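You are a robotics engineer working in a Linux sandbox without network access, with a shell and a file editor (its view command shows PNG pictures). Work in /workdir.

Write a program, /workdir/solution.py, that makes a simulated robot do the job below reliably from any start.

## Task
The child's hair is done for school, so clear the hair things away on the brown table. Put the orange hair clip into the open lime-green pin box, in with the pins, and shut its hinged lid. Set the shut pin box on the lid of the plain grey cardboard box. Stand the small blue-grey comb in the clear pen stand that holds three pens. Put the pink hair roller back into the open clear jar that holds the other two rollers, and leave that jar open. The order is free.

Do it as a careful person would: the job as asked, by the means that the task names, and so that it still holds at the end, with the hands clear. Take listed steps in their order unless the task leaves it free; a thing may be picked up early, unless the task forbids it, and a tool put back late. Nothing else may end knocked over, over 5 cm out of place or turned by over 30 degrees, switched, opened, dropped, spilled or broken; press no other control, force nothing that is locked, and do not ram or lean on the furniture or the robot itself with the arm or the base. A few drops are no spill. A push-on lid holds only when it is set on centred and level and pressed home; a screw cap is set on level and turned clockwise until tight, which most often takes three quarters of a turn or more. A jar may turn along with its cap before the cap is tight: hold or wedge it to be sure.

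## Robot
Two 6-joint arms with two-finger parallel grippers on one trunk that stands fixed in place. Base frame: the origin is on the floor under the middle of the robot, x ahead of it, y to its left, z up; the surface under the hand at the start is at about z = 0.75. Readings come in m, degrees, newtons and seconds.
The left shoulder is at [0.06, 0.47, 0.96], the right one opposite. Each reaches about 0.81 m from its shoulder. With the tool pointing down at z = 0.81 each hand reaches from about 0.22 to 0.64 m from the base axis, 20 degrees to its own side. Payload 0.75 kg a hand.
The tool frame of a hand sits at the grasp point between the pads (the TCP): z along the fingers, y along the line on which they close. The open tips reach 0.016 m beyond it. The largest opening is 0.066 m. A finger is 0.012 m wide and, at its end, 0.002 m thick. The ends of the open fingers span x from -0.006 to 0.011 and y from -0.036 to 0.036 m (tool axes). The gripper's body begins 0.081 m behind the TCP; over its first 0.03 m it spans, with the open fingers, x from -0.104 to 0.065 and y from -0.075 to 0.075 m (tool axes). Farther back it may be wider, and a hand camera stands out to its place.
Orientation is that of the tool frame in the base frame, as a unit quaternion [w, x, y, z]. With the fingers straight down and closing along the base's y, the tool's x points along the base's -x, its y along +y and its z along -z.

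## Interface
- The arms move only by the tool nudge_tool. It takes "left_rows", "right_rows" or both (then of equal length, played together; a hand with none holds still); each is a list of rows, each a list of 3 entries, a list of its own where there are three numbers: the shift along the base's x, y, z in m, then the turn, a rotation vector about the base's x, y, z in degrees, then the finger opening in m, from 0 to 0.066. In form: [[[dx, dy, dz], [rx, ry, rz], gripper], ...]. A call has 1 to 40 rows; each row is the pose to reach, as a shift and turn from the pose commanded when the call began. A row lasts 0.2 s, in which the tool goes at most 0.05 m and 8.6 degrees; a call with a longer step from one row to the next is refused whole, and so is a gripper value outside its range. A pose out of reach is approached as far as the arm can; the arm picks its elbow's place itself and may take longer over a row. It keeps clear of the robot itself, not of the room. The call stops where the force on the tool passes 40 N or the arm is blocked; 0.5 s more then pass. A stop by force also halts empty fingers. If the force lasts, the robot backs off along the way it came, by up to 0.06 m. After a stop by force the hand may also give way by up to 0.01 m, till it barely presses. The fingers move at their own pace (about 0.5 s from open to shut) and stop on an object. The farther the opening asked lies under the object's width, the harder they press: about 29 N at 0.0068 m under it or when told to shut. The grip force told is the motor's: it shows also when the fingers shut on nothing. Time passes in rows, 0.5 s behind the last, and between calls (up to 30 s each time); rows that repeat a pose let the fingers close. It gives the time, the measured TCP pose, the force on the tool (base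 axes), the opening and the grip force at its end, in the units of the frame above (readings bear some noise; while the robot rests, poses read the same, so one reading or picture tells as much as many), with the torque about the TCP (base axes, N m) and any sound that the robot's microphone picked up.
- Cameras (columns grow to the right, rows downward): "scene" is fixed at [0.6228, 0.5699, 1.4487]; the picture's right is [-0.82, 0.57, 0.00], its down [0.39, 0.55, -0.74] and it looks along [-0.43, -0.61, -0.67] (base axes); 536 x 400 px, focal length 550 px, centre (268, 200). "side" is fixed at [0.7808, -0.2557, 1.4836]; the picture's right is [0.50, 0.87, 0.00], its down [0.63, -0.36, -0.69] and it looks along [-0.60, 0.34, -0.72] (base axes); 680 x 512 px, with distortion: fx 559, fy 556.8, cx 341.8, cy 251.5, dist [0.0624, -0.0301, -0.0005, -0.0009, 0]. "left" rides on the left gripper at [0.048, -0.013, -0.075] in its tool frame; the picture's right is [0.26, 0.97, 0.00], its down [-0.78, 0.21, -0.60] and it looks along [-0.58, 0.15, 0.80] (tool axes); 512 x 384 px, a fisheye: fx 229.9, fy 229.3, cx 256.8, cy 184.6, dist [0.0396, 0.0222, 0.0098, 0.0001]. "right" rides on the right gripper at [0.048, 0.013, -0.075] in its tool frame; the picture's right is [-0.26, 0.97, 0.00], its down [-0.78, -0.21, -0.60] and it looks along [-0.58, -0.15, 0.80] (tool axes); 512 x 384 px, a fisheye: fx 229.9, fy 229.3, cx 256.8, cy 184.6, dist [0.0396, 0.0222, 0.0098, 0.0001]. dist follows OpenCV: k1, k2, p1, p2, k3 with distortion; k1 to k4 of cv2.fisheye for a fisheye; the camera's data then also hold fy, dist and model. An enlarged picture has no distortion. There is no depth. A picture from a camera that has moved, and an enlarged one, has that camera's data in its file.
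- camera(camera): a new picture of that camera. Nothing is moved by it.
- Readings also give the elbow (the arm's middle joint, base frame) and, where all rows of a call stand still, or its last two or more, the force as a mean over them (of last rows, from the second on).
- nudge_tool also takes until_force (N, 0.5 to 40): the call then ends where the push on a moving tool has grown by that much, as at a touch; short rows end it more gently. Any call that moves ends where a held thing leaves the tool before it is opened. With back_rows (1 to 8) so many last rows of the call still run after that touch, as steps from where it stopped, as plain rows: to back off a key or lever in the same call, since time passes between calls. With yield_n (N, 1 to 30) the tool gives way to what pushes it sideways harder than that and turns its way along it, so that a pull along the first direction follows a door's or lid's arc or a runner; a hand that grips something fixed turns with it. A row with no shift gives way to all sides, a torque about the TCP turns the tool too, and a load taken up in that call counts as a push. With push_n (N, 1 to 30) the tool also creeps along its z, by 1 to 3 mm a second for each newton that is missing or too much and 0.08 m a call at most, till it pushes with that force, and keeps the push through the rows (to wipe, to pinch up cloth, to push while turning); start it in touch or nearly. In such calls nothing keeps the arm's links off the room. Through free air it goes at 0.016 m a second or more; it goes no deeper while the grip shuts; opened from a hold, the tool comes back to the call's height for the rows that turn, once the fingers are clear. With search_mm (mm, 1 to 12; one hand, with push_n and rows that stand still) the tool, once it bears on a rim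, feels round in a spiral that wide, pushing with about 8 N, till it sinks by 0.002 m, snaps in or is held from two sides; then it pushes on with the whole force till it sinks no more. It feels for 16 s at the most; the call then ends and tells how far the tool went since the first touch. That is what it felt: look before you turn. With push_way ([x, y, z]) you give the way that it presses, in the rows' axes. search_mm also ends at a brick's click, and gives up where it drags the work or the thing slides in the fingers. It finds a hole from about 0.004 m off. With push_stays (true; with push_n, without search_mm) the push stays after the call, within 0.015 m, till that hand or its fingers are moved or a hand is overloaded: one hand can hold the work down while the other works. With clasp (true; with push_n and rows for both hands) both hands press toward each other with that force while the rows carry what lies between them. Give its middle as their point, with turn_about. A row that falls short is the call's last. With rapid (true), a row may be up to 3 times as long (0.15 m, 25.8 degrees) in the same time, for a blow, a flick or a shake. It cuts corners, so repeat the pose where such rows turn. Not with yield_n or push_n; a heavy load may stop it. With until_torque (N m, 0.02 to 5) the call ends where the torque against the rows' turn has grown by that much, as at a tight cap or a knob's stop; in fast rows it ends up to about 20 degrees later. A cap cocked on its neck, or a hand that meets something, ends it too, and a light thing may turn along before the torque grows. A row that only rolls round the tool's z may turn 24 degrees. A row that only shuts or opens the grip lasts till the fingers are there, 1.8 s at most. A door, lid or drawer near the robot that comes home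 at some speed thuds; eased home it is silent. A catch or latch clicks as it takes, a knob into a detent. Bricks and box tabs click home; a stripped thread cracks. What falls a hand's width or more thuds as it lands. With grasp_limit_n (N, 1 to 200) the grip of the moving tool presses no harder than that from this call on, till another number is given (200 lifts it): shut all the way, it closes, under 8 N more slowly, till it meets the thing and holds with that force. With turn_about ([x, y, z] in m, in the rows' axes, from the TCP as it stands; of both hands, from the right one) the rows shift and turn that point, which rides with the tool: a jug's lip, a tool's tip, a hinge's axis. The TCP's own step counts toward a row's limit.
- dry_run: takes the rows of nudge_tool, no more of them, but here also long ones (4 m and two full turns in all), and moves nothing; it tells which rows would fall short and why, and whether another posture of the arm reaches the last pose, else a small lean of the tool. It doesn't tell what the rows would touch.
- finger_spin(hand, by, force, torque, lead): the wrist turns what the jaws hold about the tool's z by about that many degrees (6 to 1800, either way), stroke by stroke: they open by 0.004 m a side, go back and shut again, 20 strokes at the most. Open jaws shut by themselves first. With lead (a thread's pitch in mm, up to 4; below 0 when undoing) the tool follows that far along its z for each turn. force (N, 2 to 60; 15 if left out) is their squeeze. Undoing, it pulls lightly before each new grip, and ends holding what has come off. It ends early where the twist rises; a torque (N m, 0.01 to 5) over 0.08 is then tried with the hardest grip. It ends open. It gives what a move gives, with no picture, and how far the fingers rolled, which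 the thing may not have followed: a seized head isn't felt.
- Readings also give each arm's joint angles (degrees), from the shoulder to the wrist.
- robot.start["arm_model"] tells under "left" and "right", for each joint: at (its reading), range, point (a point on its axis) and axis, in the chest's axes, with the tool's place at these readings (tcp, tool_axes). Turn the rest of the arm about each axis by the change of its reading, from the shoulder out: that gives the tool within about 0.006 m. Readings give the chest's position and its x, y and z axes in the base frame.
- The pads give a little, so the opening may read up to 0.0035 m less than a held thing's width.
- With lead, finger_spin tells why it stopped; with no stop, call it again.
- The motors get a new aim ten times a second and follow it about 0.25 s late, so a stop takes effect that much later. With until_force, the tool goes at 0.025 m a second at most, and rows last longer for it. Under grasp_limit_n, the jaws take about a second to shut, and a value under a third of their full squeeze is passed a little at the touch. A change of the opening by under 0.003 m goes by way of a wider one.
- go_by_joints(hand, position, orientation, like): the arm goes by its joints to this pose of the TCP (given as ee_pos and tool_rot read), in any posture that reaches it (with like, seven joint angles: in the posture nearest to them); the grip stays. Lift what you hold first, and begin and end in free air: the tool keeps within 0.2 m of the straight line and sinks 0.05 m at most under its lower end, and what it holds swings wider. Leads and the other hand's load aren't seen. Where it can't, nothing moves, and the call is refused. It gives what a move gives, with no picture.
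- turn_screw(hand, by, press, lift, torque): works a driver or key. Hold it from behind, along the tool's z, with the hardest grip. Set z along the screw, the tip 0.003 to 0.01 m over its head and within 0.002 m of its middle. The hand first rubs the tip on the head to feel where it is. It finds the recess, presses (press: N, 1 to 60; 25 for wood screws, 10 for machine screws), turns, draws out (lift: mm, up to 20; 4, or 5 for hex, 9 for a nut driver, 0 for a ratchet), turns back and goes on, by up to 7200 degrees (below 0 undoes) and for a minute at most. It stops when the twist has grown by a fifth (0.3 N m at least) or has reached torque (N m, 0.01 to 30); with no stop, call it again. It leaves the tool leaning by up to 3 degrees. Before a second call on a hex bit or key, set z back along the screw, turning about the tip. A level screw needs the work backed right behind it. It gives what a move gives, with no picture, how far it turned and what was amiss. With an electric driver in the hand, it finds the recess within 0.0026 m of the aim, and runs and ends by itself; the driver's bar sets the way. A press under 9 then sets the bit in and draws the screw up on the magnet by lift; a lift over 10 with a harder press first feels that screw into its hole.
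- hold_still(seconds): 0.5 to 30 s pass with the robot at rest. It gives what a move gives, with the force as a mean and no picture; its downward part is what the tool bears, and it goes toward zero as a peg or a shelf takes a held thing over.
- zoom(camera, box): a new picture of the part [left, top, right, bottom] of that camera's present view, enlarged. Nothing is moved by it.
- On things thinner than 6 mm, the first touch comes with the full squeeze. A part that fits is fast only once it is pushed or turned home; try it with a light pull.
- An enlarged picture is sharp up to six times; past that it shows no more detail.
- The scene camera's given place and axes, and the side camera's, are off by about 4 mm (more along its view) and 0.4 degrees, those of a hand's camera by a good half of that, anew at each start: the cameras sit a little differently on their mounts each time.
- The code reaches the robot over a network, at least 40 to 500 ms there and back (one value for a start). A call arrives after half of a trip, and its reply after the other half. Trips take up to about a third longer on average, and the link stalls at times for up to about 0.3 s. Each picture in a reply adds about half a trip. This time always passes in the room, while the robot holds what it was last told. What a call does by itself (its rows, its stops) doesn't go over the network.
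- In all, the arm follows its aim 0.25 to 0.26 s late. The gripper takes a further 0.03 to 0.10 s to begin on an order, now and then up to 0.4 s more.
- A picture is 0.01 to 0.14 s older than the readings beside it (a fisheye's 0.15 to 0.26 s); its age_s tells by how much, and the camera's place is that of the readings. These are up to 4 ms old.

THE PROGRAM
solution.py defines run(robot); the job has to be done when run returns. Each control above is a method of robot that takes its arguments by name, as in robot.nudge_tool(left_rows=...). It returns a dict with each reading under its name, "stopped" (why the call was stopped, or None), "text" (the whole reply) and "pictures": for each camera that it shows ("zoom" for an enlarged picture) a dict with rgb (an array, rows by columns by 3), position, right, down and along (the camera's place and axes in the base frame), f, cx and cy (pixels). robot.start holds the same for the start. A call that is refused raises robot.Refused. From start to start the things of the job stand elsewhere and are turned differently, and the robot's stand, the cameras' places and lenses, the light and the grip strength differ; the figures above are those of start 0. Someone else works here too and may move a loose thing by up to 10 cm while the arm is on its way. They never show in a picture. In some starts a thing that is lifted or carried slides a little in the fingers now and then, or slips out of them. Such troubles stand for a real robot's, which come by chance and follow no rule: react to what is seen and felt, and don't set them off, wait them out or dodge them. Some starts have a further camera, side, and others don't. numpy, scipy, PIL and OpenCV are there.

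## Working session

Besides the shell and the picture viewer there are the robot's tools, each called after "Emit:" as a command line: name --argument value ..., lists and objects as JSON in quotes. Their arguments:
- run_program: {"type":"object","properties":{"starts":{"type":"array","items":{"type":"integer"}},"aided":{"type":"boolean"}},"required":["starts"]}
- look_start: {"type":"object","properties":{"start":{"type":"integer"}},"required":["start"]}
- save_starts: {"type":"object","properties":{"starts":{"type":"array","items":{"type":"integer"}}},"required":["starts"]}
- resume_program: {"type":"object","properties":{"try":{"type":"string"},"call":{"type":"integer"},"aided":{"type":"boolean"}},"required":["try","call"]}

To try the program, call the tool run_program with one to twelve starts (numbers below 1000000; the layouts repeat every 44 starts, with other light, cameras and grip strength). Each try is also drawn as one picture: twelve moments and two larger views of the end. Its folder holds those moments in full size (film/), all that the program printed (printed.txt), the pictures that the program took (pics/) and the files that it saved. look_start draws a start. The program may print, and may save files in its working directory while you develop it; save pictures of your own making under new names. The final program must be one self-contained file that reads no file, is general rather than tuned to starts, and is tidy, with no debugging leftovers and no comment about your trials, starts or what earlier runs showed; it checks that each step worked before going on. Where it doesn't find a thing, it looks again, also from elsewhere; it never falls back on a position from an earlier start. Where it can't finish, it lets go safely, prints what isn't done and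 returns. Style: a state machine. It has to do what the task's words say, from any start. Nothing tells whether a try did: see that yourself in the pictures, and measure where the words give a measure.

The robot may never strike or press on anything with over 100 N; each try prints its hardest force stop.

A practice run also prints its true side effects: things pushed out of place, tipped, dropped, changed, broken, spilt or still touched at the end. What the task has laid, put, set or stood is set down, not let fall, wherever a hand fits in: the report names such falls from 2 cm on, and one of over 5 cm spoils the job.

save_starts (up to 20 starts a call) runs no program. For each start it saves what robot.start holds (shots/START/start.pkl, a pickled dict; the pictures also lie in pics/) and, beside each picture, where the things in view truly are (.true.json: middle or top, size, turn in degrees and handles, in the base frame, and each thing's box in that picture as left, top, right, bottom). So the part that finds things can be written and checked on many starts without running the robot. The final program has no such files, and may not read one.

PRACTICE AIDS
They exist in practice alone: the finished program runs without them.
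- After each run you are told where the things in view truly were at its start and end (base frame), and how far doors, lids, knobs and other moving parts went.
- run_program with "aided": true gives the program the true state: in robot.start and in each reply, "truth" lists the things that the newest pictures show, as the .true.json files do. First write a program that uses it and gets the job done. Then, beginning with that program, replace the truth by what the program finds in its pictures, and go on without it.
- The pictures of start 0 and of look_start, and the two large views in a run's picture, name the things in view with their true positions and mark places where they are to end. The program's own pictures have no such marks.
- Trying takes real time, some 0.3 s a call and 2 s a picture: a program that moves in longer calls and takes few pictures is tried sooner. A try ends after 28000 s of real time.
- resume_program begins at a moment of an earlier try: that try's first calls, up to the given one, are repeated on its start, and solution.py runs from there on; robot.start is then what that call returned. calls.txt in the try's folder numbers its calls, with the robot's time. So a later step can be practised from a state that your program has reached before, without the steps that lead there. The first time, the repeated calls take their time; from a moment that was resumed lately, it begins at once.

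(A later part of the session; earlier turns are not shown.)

```bash
cd /workdir; for d in runs/015*; do echo $d; grep -E "^look|^side|mount|real|Error|!!" $d/out.txt | sed -E 's/look (left|right) //; s/ +/ /g; s/True //; s/\] \[.*//; s/\[ ?//' | awk '{printf "%s | ", $0} END {print ""}' | cut -c1-900; done
```

```text
runs/015_start14
survey 0.68 7.3 -12.2 -4.  | survey 0.79 -3.7 5.1 1.6 | mount -1.7 -1. 0.7] | pin box 0.75 -1.1 -2.6 -1.3 | orange hair clip 0.85 4.7 3.8 1.5 | hair roller 0.77 0.5 -1.6 -2.5 | hair roller low 0.74 0.2 -0.4 -0.7 | survey 0.69 9.6 -0.8 -4.8 | survey 0.66 -4.9 -1.8 1.5 | mount -0.4 -2.1 1. ] | fine comb 0.77 3.3 -3.4 0.3 | fine comb low 0.75 -0.6 1.1 0.1 | roller jar 0.70 -1.7 1.3 -1.6 | roller jar 0.75 -0.3 0.2 -0.8 | pen stand 0.73 0.5 0.1 1.  | pen stand 0.75 -0.4 -0.7 -0.8 | gift box lid 0.82 -1.1 2.5 -0.1 | side 0.8008892 2.3 -15. -1.5 0. 0.5 0.1] | real 123 s, cpu 9 s, calls 54 | 
runs/015_start20
survey 0.71 -6.2 -4.5 2.1 | survey 0.76 0.7 1.4 0.6 | mount -0.3 -0.5 -2.2] | pin box 0.80 -0. 0.2 -3.  | orange hair clip 0.81 1.3 0.3 -0.4 | hair roller 0.79 0.1 0.1 0.4 | hair roller low 0.78 0.7 -0.1 -0.6 | survey 0.73 -8.7 -9.6 4.6 | survey 0.77 4. 1.5 -1.4 | mount 0.7 1.6 -3.5] | fine comb 0.73 -0.7 -1.6 0.9 | fine comb low 0.68 0.8 -1.1 -0.1 | roller jar 0.75 0.3 0.1 0.3 | roller jar 0.71 0.3 -0.6 -0.  | pen stand 0.81 -0.1 0.2 -0.9 | pen stand 0.78 -0.1 -0.4 0.  | gift box lid 0.81 0.8 -0.4 -0.6 | side 0.82644403 -4.3 0.1 3.4 -0.2 -0.2 -0. ] | real 137 s, cpu 8 s, calls 54 | 
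runs/015_start27
survey 0.62 8.9 -8.8 2.2 | survey 0.70 -4.7 2.1 -0.1 | mount 2.9 2.2 0.1] | pin box 0.74 -3.1 -2.4 -3.4 | orange hair clip 0.83 0.1 -0.7 -1.4 | hair roller 0.72 0. -0.1 0.7 | hair roller low 0.69 0. -1.3 -0.6 | survey False 0.45 -0.5 -1.1 0.3 | survey False 0.45 0.1 -0.5 -0.4 | mount 2.7 -1.8 -4. ] | fine comb False 0.45 -0. -0.2 -0.3 | fine comb low False 0.45 0.3 -0.3 -0.4 | roller jar False 0.45 0. -0.8 -0.3 | roller jar False 0.45 0.1 0.2 -0.2 | pen stand False 0.45 -0.1 -0.5 -0.3 | pen stand False 0.45 -0.4 0.1 -0.3 | gift box lid False 0.45 0.3 -0.1 -0.4 | side 0.7883074 4.4 -4.2 3.1 -0. -0.2 0.1] | real 124 s, cpu 8 s, calls 54 | 
runs/015_start3
survey 0.79 -12.7 5.9 -0.5 | survey 0.81 -3.5 -2.9 -1.8 | mount -0.3 2.2 0.6] | pin box 0.83 -0.8 -1.1 -0.8 | orange hair clip 0.83 -0.2 -0.4 0.  | hair roller 0.85 -0.5 -0.4 -0.2 | hair roller low 0.85 -0.2 -0.4 -0.5 | survey 0.73 -11.5 -4.3 4.9 | survey 0.70 2.7 3.5 -0.6 | mount -0.1 -0.2 -3.1] | fine comb 0.72 -2.3 -0.9 1.4 | fine comb low 0.62 0.2 -1.3 -0.2 | roller jar 0.73 1.2 -0.6 -0.7 | roller jar 0.72 0.1 -1.5 0.3 | pen stand 0.79 -1.9 1.5 -1.8 | pen stand 0.77 -0.9 -0.9 -0.3 | gift box lid 0.83 1.8 -0.4 0.7 | side 0.80787593 -12.5 0.1 6.8 -0.1 0. 0.2] | real 122 s, cpu 8 s, calls 54 | 
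runs/015_start4
survey 0.76 4.1 -18.5 4.3 | survey 0.77 -5.5 3. -0.3 | mount -0.9 -1. -0.3] | pin box 0.78 0. -4.2 -4.2 | orange hair clip 0.78 -0.2 1.1 -2.8 | hair roller 0.77 -1. -0.7 1.4 | hair roller low 0.75 -0.1 -0.5 -0.5 | survey 0.71 -3.9 -1.9 4.  | survey 0.71 1.4 -4.3 -1.1 | mount 0.4 1.9 -2.1] | fine comb 0.72 0.1 -3.1 1.1 | fine comb low 0.66 -0.5 -0.1 -1.4 | roller jar 0.70 1.1 1.9 0.4 | roller jar 0.70 -1.2 -1.1 -0.4 | pen stand 0.80 -0.9 -0.4 1.2 | pen stand 0.78 -1.5 -0.6 -0.8 | gift box lid 0.70 1. 1.7 0.7 | side 0.61655253 3.6 5. -4.1 -0.6 -0.2 -0.2] | real 125 s, cpu 9 s, calls 54 | 
runs/015_start5
survey 0.71 8.2 3.4 -2.  | survey 0.72 -5.8 2.8 -2.5 | mount -1.1 -0.9 3.6] | pin box 0.80 -0. 0.7 -1.4 | orange hair clip 0.84 0. 3. 1.9 | hair roller 0.83 0. 0. 0.6 | hair roller low 0.82 -0.6 -1.5 -1.3 | survey 0.76 10.9 12.6 -2.1 | survey 0.61 -4.3 -5.4 -1.3 | mount -1.2 1.7 2. ] | fine comb 0.83 0.4 -3.1 -0.4 | fine comb low 0.78 0.3 0.5 0.1 | roller jar 0.81 -1.3 1.9 0.9 | roller jar 0.79 -0.9 -0.7 -1.5 | pen stand 0.74 1.2 -0.6 1.6 | pen stand 0.76 -0.2 -0.1 -0.7 | gift box lid 0.80 -1. 1.6 -0.2 | side 0.45 None | real 114 s, cpu 8 s, calls 54 | 
runs/015_start9
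survey 0.80 -6. -9.5 -2.8 | survey 0.82 -1.9 -4. 0.7 | mount 1.1 1.1 1.8] | pin box 0.68 0.4 -2. -4.7 | orange hair clip 0.86 -1.3 -0.9 -0.  | hair roller 0.72 -1. 0.2 -0.5 | hair roller low 0.71 -0.8 -1.3 0.4 | survey 0.65 -2.4 -10.4 -5.1 | survey 0.50 -4.2 -0.4 -1.1 | mount -2.6 -0.8 4.2] | fine comb 0.72 -0.2 -2.5 0.9 | fine comb low 0.69 -0.4 -0.1 -1.  | roller jar 0.64 -0.2 0.4 -0.1 | roller jar 0.69 -0.9 -0.2 -0.2 | pen stand 0.66 0.6 -0. 0.3 | pen stand 0.72 -0.7 -0.5 -0.1 | gift box lid 0.79 0.1 2.1 1.7 | side 0.545746 -13.9 -5.5 4.5 -0.4 -0.1 -0.1] | real 137 s, cpu 11 s, calls 54 | 
```

```bash
cd /workdir; ls; ls src dev runs; wc -l src/* dev/*.py; cat src/10_base.py
```

```text
dev
pics
runs
shots
solution.py
src
start0
v
dev:
__pycache__
a1.py
a2.py
a3.py
build.py
cam.py
core.py
ex.py
f1.py
f2.py
kin.py
lg.py
loc.py
prof.py
rec.py
t1.py
t2.py
t3.py
util.py
x_collect.py
x_servo.py
x_servo2.py

runs:
006_start2
007_start2
010_start1
011_start1
012_start1
014_start0
015_start14
015_start20
015_start27
015_start3
015_start4
015_start5
015_start9

src:
10_base.py
20_view.py
30_arm.py
  110 src/10_base.py
  214 src/20_view.py
  239 src/30_arm.py
   20 dev/a1.py
   32 dev/a2.py
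   15 dev/a3.py
    7 dev/build.py
   42 dev/cam.py
  562 dev/core.py
   36 dev/ex.py
   17 dev/f1.py
   45 dev/f2.py
   23 dev/kin.py
   13 dev/lg.py
  116 dev/loc.py
   18 dev/prof.py
   28 dev/rec.py
   17 dev/t1.py
   37 dev/t2.py
   21 dev/t3.py
   19 dev/util.py
   57 dev/x_collect.py
   32 dev/x_servo.py
   17 dev/x_servo2.py
 1737 total
import copy
import itertools
from collections import namedtuple

import cv2
import numpy as np
from scipy.spatial.transform import Rotation

TABLE = 0.75
UP = np.array([0.0, 0.0, 1.0])
DOWNWARD = np.diag([-1.0, 1.0, -1.0])
RAD = np.pi / 180


class Trouble(Exception):
    """A step did not work out; the state machine decides what to try next."""


# ---------------------------------------------------------------- geometry

def turn(axis, angle):
    """Rotation matrices about coordinate axis 0, 1 or 2, for any array of angles."""
    angle = np.asarray(angle, float)
    i, j = (axis + 1) % 3, (axis + 2) % 3
    R = np.zeros(angle.shape + (3, 3))
    R[..., axis, axis] = 1
    R[..., i, i] = R[..., j, j] = np.cos(angle)
    R[..., j, i] = np.sin(angle)
    R[..., i, j] = -R[..., j, i]
    return R


def from_rotvec(v):
    return Rotation.from_rotvec(v).as_matrix()


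def to_rotvec(R):
    return Rotation.from_matrix(R).as_rotvec()


def wrap(angle):
    return (angle + np.pi) % (2 * np.pi) - np.pi


def norm(v):
    return np.linalg.norm(v, axis=-1)


def unit(v):
    return v / (norm(v)[..., None] + 1e-12)


def blur(image, sigma):
    return cv2.GaussianBlur(image, (0, 0), sigma)


def grid(*axes):
    """Every combination of the given values, one a row."""
    return np.stack(np.meshgrid(*axes, indexing="ij"), -1).reshape(-1, len(axes)).astype(float)


class Pose:
    """A rigid transform, or an array of them."""

    def __init__(self, p=(0, 0, 0), R=np.eye(3)):
        p, R = np.asarray(p, float), np.asarray(R, float)
        shape = np.broadcast_shapes(p.shape[:-1], R.shape[:-2])
        self.p, self.R = np.broadcast_to(p, shape + (3,)), np.broadcast_to(R, shape + (3, 3))

    def __matmul__(self, other):
        return Pose(self.p + (self.R @ other.p[..., None])[..., 0], self.R @ other.R)

    def __getitem__(self, index):
        return Pose(self.p[index], self.R[index])

    def __len__(self):
        return len(self.p)

    def inv(self):
        R = self.R.swapaxes(-1, -2)
        return Pose(-(R @ self.p[..., None])[..., 0], R)

    def apply(self, points):
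        return points @ self.R.swapaxes(-1, -2) + self.p[..., None, :]

    def shifted(self, by):
        return Pose(self.p + by, self.R)

    def nudged(self, step):
        """Shifted by step[:3] and turned about its own origin by the rotation vector step[3:]."""
        return Pose(self.p + step[..., :3], from_rotvec(step[..., 3:]) @ self.R)

    def step_to(self, other):
        return np.concatenate([other.p - self.p, to_rotvec(other.R @ self.R.swapaxes(-1, -2))], -1)

    @property
    def yaw(self):
        return np.arctan2(self.R[..., 1, 0], self.R[..., 0, 0])


def standing(x, y, yaw=0.0, z=TABLE):
    return Pose(np.stack(np.broadcast_arrays(x, y, z), -1), turn(2, yaw))


def kalman(x, P, H, innovation, noise):
    gain = P @ H.T @ np.linalg.inv(H @ P @ H.T + noise)
    P = P - gain @ H @ P
    return x + gain @ innovation, (P + P.T) / 2
```

```bash
cd /workdir; cat src/20_view.py
```

```text
# ---------------------------------------------------------------- pictures

class View:
    """A picture with its lens and its camera's pose."""

    def __init__(self, picture):
        self.rgb = picture["rgb"]
        u, _, vt = np.linalg.svd(np.array([picture[k] for k in ("right", "down", "along")], float).T)
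        self.pose = Pose(picture["position"], u @ vt)
        self.f = np.array([picture["f"], picture.get("fy", picture["f"])], float)
        self.c = np.array([picture["cx"], picture["cy"]], float) - 0.5
        self.lens = picture.get("model")
        self.k = np.array(picture.get("dist", ()), float)
        self.hidden = np.zeros(self.rgb.shape[:2], np.uint8)
        self.wood = None

    def at(self, pose):
        view = copy.copy(self)
        view.pose = pose
        return view

    def pixels(self, X):
        """Pixels of points given in the camera's frame."""
        if self.lens == "fisheye":
            r = np.hypot(X[..., 0], X[..., 1]) + 1e-12
            t = np.minimum(np.arctan2(r, X[..., 2]), 1.6)
            u = X[..., :2] * (t * np.polyval(np.r_[self.k[::-1], 1], t * t) / r)[..., None]
        else:
            u = X[..., :2] / np.maximum(X[..., 2:], 1e-4)
            if self.lens:
                k1, k2, p1, p2, k3 = self.k
                x, y = np.clip(u[..., 0], -1.2, 1.2), np.clip(u[..., 1], -1.2, 1.2)
                r2 = x * x + y * y
                g = 1 + r2 * (k1 + r2 * (k2 + r2 * k3))
                u = np.stack([x * g + 2 * p1 * x * y + p2 * (r2 + 2 * x * x),
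                              y * g + p1 * (r2 + 2 * y * y) + 2 * p2 * x * y], -1)
        return u * self.f + self.c

    def project(self, points):
        return self.pixels((points - self.pose.p) @ self.pose.R)

    def sample(self, image, points):
        """The image's values where a 2-d array of world points is seen, zero outside it."""
        px = np.clip(self.project(points), -1e4, 1e4).astype(np.float32)
        return cv2.remap(image, px[..., 0], px[..., 1], cv2.INTER_LINEAR)

    def hide(self, points):
        """Marks the outline of these points as covered."""
        px = self.project(points[(points - self.pose.p) @ self.pose.R[:, 2] > 0.002])
        if len(px) > 2:
            cv2.fillConvexPoly(self.hidden, cv2.convexHull(np.int32(np.clip(px, -3000, 3000))), 1)

    def find_wood(self):
        """The table's typical colour in this picture, against which all colours are judged."""
        spots = grid(np.arange(0.25, 0.7, 0.006), np.arange(-0.3, 0.4, 0.006), [TABLE]).reshape(75, -1, 3)
        r, g, b = (c := self.sample(self.rgb, spots).reshape(-1, 3).astype(np.float32)).T
        brown = (r > 1.12 * g) & (g > 0.95 * b) & (g < 1.5 * b) & (r > 45) & (r < 1.9 * g)
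        self.wood = np.median(c[brown], 0) if brown.sum() > 50 else np.float32([125, 90, 78])

    def tones(self, smooth=0.6):
        """Log brightness, red over green and green over blue, each relative to the table's."""
        if self.wood is None:
            self.find_wood()
        L = np.log((blur(self.rgb.astype(np.float32), smooth) + 1) / self.wood)
        return L.mean(-1), L[..., 0] - L[..., 1], L[..., 1] - L[..., 2]

    def bare(self):
        """Pixels that look like the bare table."""
        light, rg, gb = self.tones()
        redness = np.log(self.wood[0] / self.wood[1])
        return ((light > -0.55) & (light < 0.45) & (rg > -0.6 * redness) & (rg < 0.22) & (np.abs(gb) < 0.15)
                & (self.hidden == 0))


class TableMap:
    """A top view of the table's wood grain; matching a picture to it tells where its camera truly is."""

    ORIGIN = np.array([0.1, -0.55])
    SHAPE = (850, 1200)
    CELL = 0.001

    def __init__(self):
        self.total = np.zeros(self.SHAPE, np.float32)
        self.weight = np.zeros(self.SHAPE, np.float32)
        self.grain = np.zeros(self.SHAPE, np.float32)
        self.random = np.random.default_rng(0)

    def _window(self, view):
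        height = view.pose.p[2] - TABLE
        middle = view.pose.p[:2] + view.pose.R[:2, 2] * height
        reach = min(0.1 + 1.2 * height, 0.3 + 0.15 * height)
        low, high = (np.clip((middle + s * reach - self.ORIGIN) / self.CELL, lo, np.array(self.SHAPE) - 60 + lo)
                     .astype(int) // 2 * 2 for s, lo in ((-1, 0), (1, 60)))
        return slice(low[0], high[0]), slice(low[1], high[1])

    @staticmethod
    def _texture(view):
        bare = cv2.erode(view.bare().astype(np.uint8), np.ones((3, 3), np.uint8), borderValue=0)
        grey = np.log(view.rgb.astype(np.float32) @ np.float32([0.4, 0.45, 0.15]) + 5)
        return np.dstack([grey, bare.astype(np.float32)])

    def _flatten(self, view, texture, window):
        """The picture's grain on the map's cells: band-passed, of even contrast, with its weight."""
        xs, ys = (self.ORIGIN[i] + self.CELL * np.arange(window[i].start, window[i].stop) for i in (0, 1))
        points = grid(xs, ys, [TABLE]).reshape(len(xs), len(ys), 3)
        grey, bare = view.sample(texture, points).transpose(2, 0, 1)
        footprint = ((points - view.pose.p) ** 2).sum(-1) / (view.pose.p[2] - TABLE) / view.f[0]
        mask = ((bare > 0.99) & (footprint < 0.004)).astype(np.float32)
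        wide = blur(mask, 5)
        grain = blur(grey * mask, 1) / (blur(mask, 1) + 1e-4) - blur(grey * mask, 5) / (wide + 1e-4)
        mask *= wide > 0.5
        contrast = np.sqrt(blur(grain * grain * mask, 7.5) / (blur(mask, 7.5) + 1e-4) + 0.008 ** 2)
        weight = (mask / (1 + (footprint / 0.0018) ** 2)).astype(np.float32)
        return (np.clip(grain / contrast, -3, 3) * mask).astype(np.float32), weight, points

    def add(self, view):
        grain, weight, _ = self._flatten(view, self._texture(view), tuple(slice(0, n) for n in self.SHAPE))
        self.total += grain * weight
        self.weight += weight
        self.grain = self.total / (self.weight + 0.1)

    def _search(self, view, texture, spread):
        """The likeliest camera pose, from the match scores of many small patches."""
        window = self._window(view)
        grain, weight, points = (a[::2, ::2] for a in self._flatten(view, texture, window))
        half, far = 10, 28
        padded = np.pad(self.grain[::2, ::2], far + half)
        scores, centres = [], []
        for i in range(half, grain.shape[0] - half, half + 2):
            for j in range(half, grain.shape[1] - half, half + 2):
                patch = np.s_[i - half:i + half + 1, j - half:j + half + 1]
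                if (weight[patch] > 0).mean() < 0.5:
                    continue
                a, b, size = window[0].start // 2 + i, window[1].start // 2 + j, 2 * (far + half) + 1
                score = cv2.matchTemplate(padded[a:a + size, b:b + size], grain[patch] * weight[patch], cv2.TM_CCORR)
                score[[0, -1]] = score[:, [0, -1]] = 0
                scores.append(cv2.resize(score, None, fx=2, fy=2, interpolation=cv2.INTER_CUBIC))
                centres.append(points[i, j])
        if len(scores) < 8:
            return view.pose
        scores, centres = np.array(scores), np.float32(centres)
        rays = np.float32(centres - view.pose.p).T

        def rate(steps):
            d = np.float32(from_rotvec(steps[:, 3:])) @ rays
            eye = np.float32(view.pose.p + steps[:, :3])
            run = (TABLE - eye[:, 2:]) / np.minimum(d[:, 2], -1e-3)
            u, v = (np.clip((eye[:, k:k + 1] + d[:, k] * run - centres[:, k]) / self.CELL + 2 * far + 1,
                            0, 4 * far + 1).astype(np.int32) for k in (0, 1))
            return scores[np.arange(len(scores)), u, v].sum(1)

        tries = 6 if np.trace(spread[3:, 3:]) > (1.5 * RAD) ** 2 else 1
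        steps = self.random.multivariate_normal(np.zeros(6), spread, (tries, 5000))
        rating, steps = np.concatenate([rate(s) for s in steps]), steps.reshape(-1, 6)
        height = view.pose.p[2] - TABLE
        for keep, kids, scale in ((50 * tries, 20, 1), (25 * tries, 30, 0.7), (10 * tries, 50, 0.4), (10, 100, 0.2)):
            steps = steps[np.argsort(-rating)[:keep]]
            noise = self.random.normal(size=(keep, kids, 6)) * [0.002, 0.002, 0.003, 0.012, 0.012, 0.012] * scale
            noise[..., :2] += noise[..., [4, 3]] * [0.9 * height, -0.9 * height]
            noise[:, 0] = 0
            steps = steps[:, None] + noise
            rating = rate(steps.reshape(-1, 6)).reshape(keep, kids)
            steps, rating = steps[np.arange(keep), rating.argmax(1)], rating.max(1)
        return view.pose.nudged(steps[rating.argmax()])

    def _align(self, view, texture):
        """Dense alignment; gives the pose, its covariance and how well the grain agrees."""
        window = self._window(view)
        known, trust = self.grain[window], self.weight[window] / (self.weight[window] + 0.3)
        for _ in range(6):
            grain, weight, points = self._flatten(view, texture, window)
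            agree = blur(grain * known, 8) / np.sqrt(blur(grain * grain, 8) * blur(known * known, 8) + 1e-3)
            both = cv2.erode((weight * trust > 0).astype(np.uint8), np.ones((3, 3), np.uint8))
            w = weight * trust * both * np.clip(agree, 0, 1) ** 2
            use = w > 0.01
            use[1::2] = False
            if use.sum() < 1000:
                return view.pose, None, 0.0
            d, w = points[use] - view.pose.p, w[use][:, None]

            def slopes(image):
                gx, gy = (g[use] / self.CELL for g in np.gradient(image))
                g = np.stack([gx, gy, -(gx * d[:, 0] + gy * d[:, 1]) / d[:, 2]], -1)
                return np.hstack([g, np.cross(d, g)])

            A, B = slopes(known), slopes(grain)
            H = (A * w).T @ B
            H = (H + H.T) / 2
            if np.linalg.eigvalsh(H)[0] <= 0:
                return view.pose, None, 0.0
            step = np.linalg.solve(H, ((A + B) / 2 * w).T @ (grain - known)[use])
            view = view.at(view.pose.nudged(step))
            if norm(step[:3]) < 2e-4 and norm(step[3:]) < 1e-3:
                break
        w = weight * (trust > 0.2)
        match = (grain * known * w).sum() / np.sqrt((grain * grain * w).sum() * (known * known * w).sum() + 1e-9)
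        return view.pose, 4 * np.linalg.inv(H), match

    def locate(self, view, spread):
        """The camera's true pose and its covariance, or None where the grain doesn't match."""
        texture = self._texture(view)
        best = (None, None, 0.45)
        for widen in (1.5, 2.5, 4):
            floor = np.diag([0.001 ** 2] * 3 + [(0.3 * RAD) ** 2] * 3)
            found = self._align(view.at(self._search(view, texture, widen * (spread + floor))), texture)
            if found[2] > best[2]:
                best = found
            if best[2] > 0.6:
                break
        self.match = best[2]
        self.found = best[0] is not None and (best[0].p, best[0].R, best[1])
        return None if best[0] is None else best[:2]
```

```bash
cd /workdir; cat src/30_arm.py
```

```text
# ---------------------------------------------------------------- arms

# A hand's frame has the tool's axes and its origin midway between the fingertips.
TIPS = Pose([0.003, 0, 0.016])
FULLY_OPEN = 0.066

# A finger by distance from its tip: half its width, and its inner and outer face beyond half the opening.
FINGER = np.array([[0.0, 0.0052, 0.0, 0.0023], [0.01, 0.0083, 0.0007, 0.007], [0.03, 0.0145, 0.002, 0.0165],
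                   [0.05, 0.0205, 0.003, 0.025], [0.062, 0.026, 0.003, 0.027], [0.1, 0.026, 0.003, 0.027]])
TIP_OUTLINE = np.array([[0.0109, 0.0166, -0.03], [0.0052, 0.0023, 0], [0.0052, 0, 0], [-0.0045, 0, 0],
                        [-0.0147, 0.0027, -0.03]])


class Arm:
    """One arm: its kinematics, what its joints' friction does, and how far its readings are off."""

    def __init__(self, robot, name):
        self.robot, self.name = robot, name
        model = robot.start["arm_model"][name]
        point = np.array(model["point"])
        self.shoulder = point[1] + robot.start["chest position"]
        upper = point[3] - point[1]
        self.lengths = norm(upper), norm(point[5] - point[3]), norm(np.array(model["tcp"]) - point[5])
        self.crook = np.arctan2(norm(upper[:2]), upper[2]) - model["at"][1] * RAD
        self.limits = np.array(model["range"])[[0, 1, 3, 4, 5, 6]] * RAD
        self.read(robot.start)
        self.asked = min(self.opening, FULLY_OPEN)
        self.mount = (self.reading @ TIPS).inv() @ View(robot.start["pictures"][name]).pose

        # Friction: a joint's aim leads it the way it last moved, and must cross a dead band to turn it round.
        self.band = np.array([0.14, 1.05, 0.5, 0.15, 0.25, 0.15]) * RAD
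        self._assume_rest(np.array([0, 0.6, 0, 0, 0, 0]))

        # Joint offsets (6), the map's frame against the base (6), the camera's mount (6), sag (2).
        self.errors = np.zeros(20)
        self.error_cov = np.diag(np.r_[[3 * RAD] * 6, [0.006] * 3, [0.4 * RAD] * 3,
                                       [0.0025] * 3, [0.25 * RAD] * 3, [1.5 * RAD] * 2] ** 2)
        tcp = self._slopes(lambda e: self.true_pose(self.q, e))[:3] * (np.arange(20) < 6)
        self.errors, self.error_cov = kalman(self.errors, self.error_cov, tcp, np.zeros(3), 0.006 ** 2 * np.eye(3))

    def read(self, reply):
        w, x, y, z = reply[self.name + "_tool_rot"]
        self.reading = Pose(reply[self.name + "_ee_pos"], Rotation.from_quat([x, y, z, w]).as_matrix())
        self.q = self.inverse(self.reading)
        self.opening = reply[self.name + "_opening"]

    # Kinematics of the TCP, in the robot's own frame.

    def _links(self, q):
        swing = turn(2, q[..., 0])
        upper, fore = swing @ turn(1, q[..., 1] + self.crook), swing @ turn(1, q[..., 1] + q[..., 2])
        return upper, fore, fore @ turn(2, q[..., 3]) @ turn(1, q[..., 4]) @ turn(2, q[..., 5])

    def forward(self, q):
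        links = self._links(q)
        return Pose(self.shoulder + sum(n * M[..., 2] for n, M in zip(self.lengths, links)), links[2])

    def skeleton(self, q):
        """Shoulder, elbow, wrist and TCP."""
        steps = [n * M[..., 2] for n, M in zip(self.lengths, self._links(q))]
        return self.shoulder + np.cumsum(np.stack([0 * steps[0]] + steps, -2), -2)

    def inverse(self, pose):
        a, b, c = self.lengths
        wrist = pose.p - c * pose.R[..., 2] - self.shoulder
        bend = np.arccos(np.clip((norm(wrist) ** 2 - a * a - b * b) / (2 * a * b), -1, 1))
        lean = np.arctan2(norm(wrist[..., :2]), wrist[..., 2]) - np.arctan2(b * np.sin(bend), a + b * np.cos(bend))
        swing = np.arctan2(wrist[..., 1], wrist[..., 0])
        W = (turn(2, swing) @ turn(1, lean + bend)).swapaxes(-1, -2) @ pose.R
        return np.stack([swing, lean - self.crook, bend + self.crook, np.arctan2(W[..., 1, 2], W[..., 0, 2]),
                         np.arccos(np.clip(W[..., 2, 2], -1, 1)), np.arctan2(W[..., 2, 1], -W[..., 2, 0])], -1)

    def slack(self, q):
        """How far the joints are from their limits, a straight elbow and a straight wrist; below 0 is out."""
        low = np.maximum(self.limits[:, 0] + 4 * RAD, np.array([-180, -180, 26, -180, 12, -180]) * RAD)
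        high = self.limits[:, 1] - np.array([4, 2.5, 25, 4, 4, 4]) * RAD
        return np.minimum(q - low, high - q).min(-1)

    # The hand's true pose, in the map's frame.

    def _load(self, q):
        """Gravity's pull on each joint, about 1 in a middling posture."""
        upper, fore = np.sin(q[..., 1] + self.crook), np.sin(q[..., 1] + q[..., 2])
        return np.stack(np.broadcast_arrays(0, upper + 0.6 * fore, fore, 0, 0, 0), -1)

    def _offsets(self, q, errors):
        return errors[:6] + (self._load(q) - 1) * np.r_[0, errors[18:], 0, 0, 0]

    @staticmethod
    def _map_frame(errors):
        middle = Pose([0.45, 0, TABLE])
        return middle.nudged(errors[6:12]) @ middle.inv()

    def true_pose(self, q, errors=None):
        errors = self.errors if errors is None else errors
        return self._map_frame(errors) @ self.forward(q + self._offsets(q, errors)) @ TIPS

    def joints_for(self, pose):
        q = self.inverse(self._map_frame(self.errors).inv() @ pose @ TIPS.inv())
        return q - self._offsets(q, self.errors)

    @property
    def pose(self):
        return self.true_pose(self.q)

    def lens_pose(self, errors=None):
        """The camera's pose in the hand's frame."""
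        return self.mount.nudged((self.errors if errors is None else errors)[12:18])

    def _camera(self, errors):
        return self.true_pose(self.q, errors) @ self.lens_pose(errors)

    def _slopes(self, pose_of):
        here = pose_of(self.errors)
        return np.array([here.step_to(pose_of(self.errors + e)) for e in 1e-5 * np.eye(20)]).T / 1e-5

    def hide_in(self, view):
        """Marks what this arm covers in a fixed camera's picture."""
        joints, cube = self.skeleton(self.q), grid(*[[-1, 1]] * 3)
        for a, b in zip(joints[:2], joints[1:]):
            view.hide(np.vstack([a + 0.05 * cube, b + 0.05 * cube]))
        view.hide(self.pose.apply(np.vstack([cube * [0.085, 0.075, 0.05] + [-0.03, 0, -0.15],
                                             cube * [0.015, 0.045, 0.005], cube * 0.04 + [0, 0, -0.22]])))

    def hide_fingers(self, view):
        """Marks what the fingers and their rail cover in this hand's own picture."""
        own = view.at(self.lens_pose())
        back, half, inner, outer = np.array([np.interp(np.arange(0, 0.1, 0.005), FINGER[:, 0], c) for c in FINGER.T])
        for side in (-1, 1):
            own.hide(np.vstack([np.stack([s * (x + 0.0004), side * (self.opening / 2 + y), 0.0004 - back], -1)
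                                for s in (-1, 1) for x, y in ((half, inner), (0.003 + 0.55 * half, outer))]))
        rows, columns = np.indices(view.hidden.shape)
        view.hidden[(rows > 0.8 * len(rows)) | (np.hypot(columns - view.c[0], rows - view.c[1]) > 1.1 * view.f[0])] = 1

    def find_fingertips(self, views):
        """Learns how the camera sits on its mount from the outline of the fully open fingers."""
        red, _, blue = np.mean([v.rgb for v in views], 0, dtype=np.float32).transpose(2, 0, 1)
        backdrop = blur(np.minimum(red + 1.5 * np.abs(red - blue), 190), 0.7)
        own, shift = views[0].at(self.lens_pose()), np.zeros(3)
        for span, count in ((0.007, 19), (0.001, 7), (0.0003, 7)):
            shifts = shift + grid(*[np.linspace(-span, span, count)] * 3)
            contrast = 0
            for side, (start, points) in itertools.product((1, -1), ((0, 16), (2, 6), (3, 16))):
                ends = (TIP_OUTLINE[start:start + 2] + [0, FULLY_OPEN / 2, 0]) * [1, side, 1]
                px = np.float32(own.project(np.linspace(*ends, points + 2)[1:-1] - shifts[:, None]))
                out = np.float32(side * unit(px[:, -1:] - px[:, :1])[..., ::-1] * [-1, 1])
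                outside, inside = (cv2.remap(backdrop, px + s * out, None, cv2.INTER_LINEAR) for s in (1, -1))
                contrast = contrast + (outside - inside).sum(1)
            shift = shifts[contrast.argmax()]
        H = self._slopes(lambda e: self.lens_pose(e).inv())[:3]
        self.errors, self.error_cov = kalman(self.errors, self.error_cov, H, -shift @ own.pose.R,
                                             0.0004 ** 2 * np.eye(3))

    def locate(self, view, table):
        """Finds the true pose of this hand's picture on the map and learns the arm's errors from it."""
        self.reading = view.pose @ (TIPS @ self.mount).inv()
        self.q = self.inverse(self.reading)
        self.hide_fingers(view)
        H, before = self._slopes(self._camera), self.errors
        found = table.locate(view.at(self._camera(before)), H @ self.error_cov @ H.T)
        if found:
            noise = found[1] + np.diag([0.0002 ** 2] * 3 + [(0.06 * RAD) ** 2] * 3)
            for _ in range(2):
                H = self._slopes(self._camera)
                miss = self._camera(self.errors).step_to(found[0]) + H @ (self.errors - before)
                self.errors, cov = kalman(before, self.error_cov, H, miss, noise)
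            self.error_cov = cov
        view.pose = self._camera(self.errors)
        return found is not None

    # Moving.

    def _without_droop(self, q):
        return q - self._load(q) * np.array([0, 1.2, 0.4, 0, 0, 0]) * RAD

    def _assume_rest(self, way):
        self.way, self.lead = way, way * self.band
        self.aim = self.forward(self._without_droop(self.q) + self.lead)

    def _send(self, aims, **options):
        """Plays the joints' aims as rows, in as many calls as that takes; gives why it stopped, if it did."""
        poses = self.forward(np.array(aims))
        index = 0
        while index < len(poses):
            rows, last = [], np.zeros(6)
            while index < len(poses) and len(rows) < 36 and norm(last[3:]) < 110 * RAD:
                step = self.aim.step_to(poses[index])
                parts = int(max(norm(step[:3] - last[:3]) / 0.048, norm(step[3:] - last[3:]) / (8.2 * RAD))) + 1
                rows += list(np.linspace(last, step, parts + 1)[1:])
                last, index = step, index + 1
            rows = [[r[:3].tolist(), (r[3:] / RAD).tolist(), self.asked] for r in rows]
            reply = self.robot.nudge_tool(**{self.name + "_rows": rows}, **options)
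            self.read(reply)
            self.aim = poses[index - 1]
            if reply["stopped"]:
                return reply["stopped"]
        return None

    def follow(self, path, touching=False):
        """Runs through joint positions, with the aims leading by as much as friction holds the joints back."""
        start = self.q
        way, last, aims = self.way, start, []
        for q in path:
            moves = np.abs(q - last) > 0.05 * RAD
            way, last = np.where(moves, np.sign(q - last), way), np.where(moves, q, last)
            aims.append(self._without_droop(q) + self.lead + (way - self.way) * self.band)
        stopped = self._send(aims)
        travel = np.abs(self.q - start)
        self.error_cov[range(6), range(6)] += (0.12 * RAD) ** 2 * np.minimum(travel / (15 * RAD), 3)
        self.error_cov[range(6, 9), range(6, 9)] += 0.0004 ** 2 * min(travel.max() / (15 * RAD), 3)
        if stopped:
            self._assume_rest(np.zeros(6))
            raise Trouble(f"the {self.name} arm stopped: {stopped}")
        self.way, self.lead = way, aims[-1] - self._without_droop(path[-1] if touching else self.q)

    def line_to(self, goal, speed=0.012):
        """The joint positions along a straight line; speed is in metres a row."""
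        step = self.pose.step_to(goal)
        count = int(max(norm(step[:3]) / speed, norm(step[3:]) / (5 * RAD))) + 1
        return self.joints_for(self.pose.nudged(np.linspace(0, 1, count + 1)[1:, None] * step))

    def move(self, goal, speed=0.012, within=None, touching=False):
        """Goes straight to the goal; with within, corrects until it is that near, height counting half."""
        path = self.line_to(goal, speed)
        if self.slack(path).min() < min(-2 * RAD, self.slack(self.q) - RAD):
            raise Trouble(f"the {self.name} arm can't reach along that line")
        self.follow(path, touching)
        for _ in range(4 if within else 0):
            if norm((goal.p - self.pose.p) * [1, 1, 0.5]) < within:
                break
            self.follow(self.line_to(goal, 0.002))

    def grip(self, opening):
        """Sets the fingers and waits for them; gives the opening that they reach."""
        self.asked = float(np.clip(opening, 0, FULLY_OPEN))
        reply = self.robot.nudge_tool(**{self.name + "_rows": [[[0, 0, 0], [0, 0, 0], self.asked]] * 4})
        self.read(reply)
        return self.opening
```

```bash
cd /workdir; cat dev/build.py dev/rec.py dev/x_collect.py dev/lg.py dev/util.py
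```

```text
import glob,sys
# usage: build.py [extra dev files...]   -> /workdir/solution.py ; with no extras gives the clean program
parts=[open(f).read() for f in sorted(glob.glob('/workdir/src/[0-9]*.py'))]
core=''.join(parts).rstrip()+'\n'
open('/workdir/dev/core.py','w').write(core)
extra=''.join('\n\n'+open('/workdir/dev/'+f).read() for f in sys.argv[1:])
open('/workdir/solution.py','w').write(core+extra)
# development only: records every call, keeps prints out of the tool's reply
import pickle as _pk, time as _time, traceback as _tb, builtins as _bi
_OUT=open('out.txt','w')
def print(*a,**k): _bi.print(*a,**k,file=_OUT); _OUT.flush()
np.set_printoptions(suppress=True,precision=1,linewidth=200)
LOG=[]
def _pack(r):
    r=dict(r); r['pictures']={c:{**p,'rgb':cv2.imencode('.png',p['rgb'])[1]} for c,p in (r.get('pictures') or {}).items()}
    return r
class Rec:
    def __init__(s,robot): s._r=robot; s.start=robot.start; s.Refused=robot.Refused; s.n=0; s.truth=robot.start.get('truth'); LOG.append(('start',{},_pack(robot.start)))
    def __getattr__(s,name):
        def call(**k):
            r=getattr(s._r,name)(**k); s.n+=1; LOG.append((name,k,_pack(r))); s.truth=r.get('truth') or s.truth
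            if r.get('stopped'): print('   !! stopped',s.n,r['stopped'])
            for key in r:
                if 'sound' in key or 'hear' in key: print('   ~~',s.n,key,r[key])
            return r
        return call
def note(tag,**k): LOG.append(('note',tag,copy.deepcopy(k)))
_inner=run
def run(robot):
    t0=_time.time()
    try: _inner(Rec(robot))
    except BaseException: print(_tb.format_exc()); _bi.print('CRASH',_tb.format_exc().splitlines()[-1])
    finally:
        print('real %.0f s, cpu %.0f s, calls %d'%(_time.time()-t0,_time.process_time(),sum(l[0]!='note' for l in LOG)))
        _pk.dump(LOG,open('log.pkl','wb'))
def aim_at(arm,X,height,tilts=(0,10,20,30,40,50),yaw=0,ahead=0.0):
    for t in tilts:
        az=np.arctan2(*(X[:2]-arm.shoulder[:2])[::-1])
        R=turn(2,az)@turn(1,-t*RAD)@turn(2,yaw)@DOWNWARD
        P=Pose(X-R[:,2]*height+R[:,0]*ahead,R)
        if arm.slack(arm.joints_for(P))>2*RAD: return P
def goto(arm,P,fine=False):
    q=arm.joints_for(P); n=int(max(np.abs(q-arm.q).max()/(6*RAD),1))+1
    w0=arm.way.copy(); q0=arm.q.copy()
    if fine: arm.move(P)
    else: arm.follow(np.linspace(arm.q,q,n+1)[1:])
    print('  goto',arm.name,(arm.pose.p-P.p)*1e3,'rev',(arm.way-w0)/2,'dq',(q-q0)/RAD,'miss',(arm.q-q)/RAD*10)
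def run(robot):
    arms={h:Arm(robot,h) for h in('left','right')}
    table=TableMap(); T={}
    for t in robot.start['truth']:
        if t['name']=='hair roller' and t['foot_top_z'][0]>0.752: continue
        T[t['name']]=np.array(t['centre'])
    park={h:Pose([0.28,0.47*s,1.03],DOWNWARD) for h,s in(('left',1),('right',-1))}
    def fixed(p,name):
        v=View(p)
        for a in arms.values(): a.hide_in(v)
        if name=='side':
            f=table.locate(v,np.diag([0.007**2]*3+[(0.6*RAD)**2]*3)); print('side',table.match,f and v.pose.step_to(f[0])*[1e3,1e3,1e3,57,57,57])
            if not f: return
            v.pose=f[0]
        table.add(v); note('view',name=name,pose=(v.pose.p,v.pose.R),hidden=np.packbits(v.hidden))
    fixed(robot.camera(camera='scene')['pictures']['scene'],'scene')
    for h in arms: goto(arms[h],park[h])
    fixed(robot.camera(camera='scene')['pictures']['scene'],'scene')
    def look(a,name,add=False):
        r=robot.camera(camera=a.name); v=View(r['pictures'][a.name]); before=a.pose; t0=_time.time()
        ok=a.locate(v,table); d=before.step_to(a.pose)
        print('look',a.name,name,ok,'%.2f'%table.match,d[:3]*1000,d[3:]/RAD,'%.1fs'%(_time.time()-t0))
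        note('view',name=name,hand=a.name,pose=(v.pose.p,v.pose.R),tool=(a.pose.p,a.pose.R),ok=ok,way=a.way,q=a.q,found=table.found,hidden=np.packbits(v.hidden))
        if ok and add: table.add(v)
        return v
    for h,s,things in (('right',-1,('pin box','orange hair clip','hair roller')),('left',1,('fine comb','roller jar','pen stand','gift box lid'))):
        a=arms[h]; V=[View(robot.start['pictures'][h])]
        for x,y,yaw in ((0.25,0.12,0),(0.45,0.27,-75)):
            goto(a,Pose([x,s*y,0.99],turn(2,s*yaw*RAD)@DOWNWARD)); V.append(look(a,'survey',True))
        a.find_fingertips(V); print('mount',a.errors[12:15]*1e3)
        for n in things:
            if n not in T: continue
            X=T[n].copy(); X[2]={'pin box':0.77,'hair roller':0.81,'roller jar':0.84,'pen stand':0.85}.get(n,X[2])
            P=aim_at(a,X,0.15); 
            if P is None: continue
            goto(a,P); 
            if n in('pen stand','roller jar'):
                for yw in (-60,60): goto(a,aim_at(a,X,0.075,yaw=yw*RAD,ahead=0.015)); look(a,n)
            else:
                goto(a,aim_at(a,X,0.09,ahead=0.01),True); look(a,n)
                if n in('fine comb','hair roller'): goto(a,Pose(X+a.pose.R@[0.004,0,-0.03],a.pose.R),True); look(a,n+' low')
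            goto(a,P,n not in('pen stand','roller jar'))
        print(h,'errors',a.errors[:6]/RAD,a.errors[6:9]*1e3,a.errors[9:12]/RAD,a.errors[12:15]*1e3,a.errors[18:]/RAD)
        goto(a,park[h])
    if 'side' in robot.start['pictures']: fixed(robot.camera(camera='side')['pictures']['side'],'side')
import pickle,sys,numpy as np,cv2
from core import *
from util import sheet
np.set_printoptions(suppress=True,precision=2,linewidth=220)
def unpack(r):
    r=dict(r); r['pictures']={c:{**p,'rgb':cv2.imdecode(p['rgb'],1)} for c,p in r['pictures'].items()}; return r
def views(path):
    L=pickle.load(open(path,'rb')); out=[]; last=None
    for n,k,r in L:
        if n in('camera','zoom'): last=r
        if n=='note' and k=='view':
            u=unpack(last); v=View(list(u['pictures'].values())[0]); v.pose=Pose(*r['pose']); v.info=r; v.reply=u; out.append(v)
    return unpack(L[0][2]),out
import pickle, json, glob, os, numpy as np, cv2
def load(s):
    return pickle.load(open(f'/workdir/shots/{s}/start.pkl','rb'))
def truth(s):
    th={}
    for f in sorted(glob.glob(f'/workdir/shots/{s}/pics/*.true.json')):
        for t in json.load(open(f))['things']:
            k=(t['name'],tuple(t['centre']))
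            th.setdefault(k,t)
    return list(th.values())
def sheet(ims,cols,name,labels=None):
    h=max(i.shape[0] for i in ims); w=max(i.shape[1] for i in ims)
    rows=(len(ims)+cols-1)//cols
    S=np.zeros((rows*h,cols*w,3),np.uint8)
    for k,i in enumerate(ims):
        y,x=(k//cols)*h,(k%cols)*w
        S[y:y+i.shape[0],x:x+i.shape[1]]=i
        if labels: cv2.putText(S,str(labels[k]),(x+4,y+16),cv2.FONT_HERSHEY_SIMPLEX,0.55,(255,255,0),2)
    cv2.imwrite(name,S[...,::-1])
```

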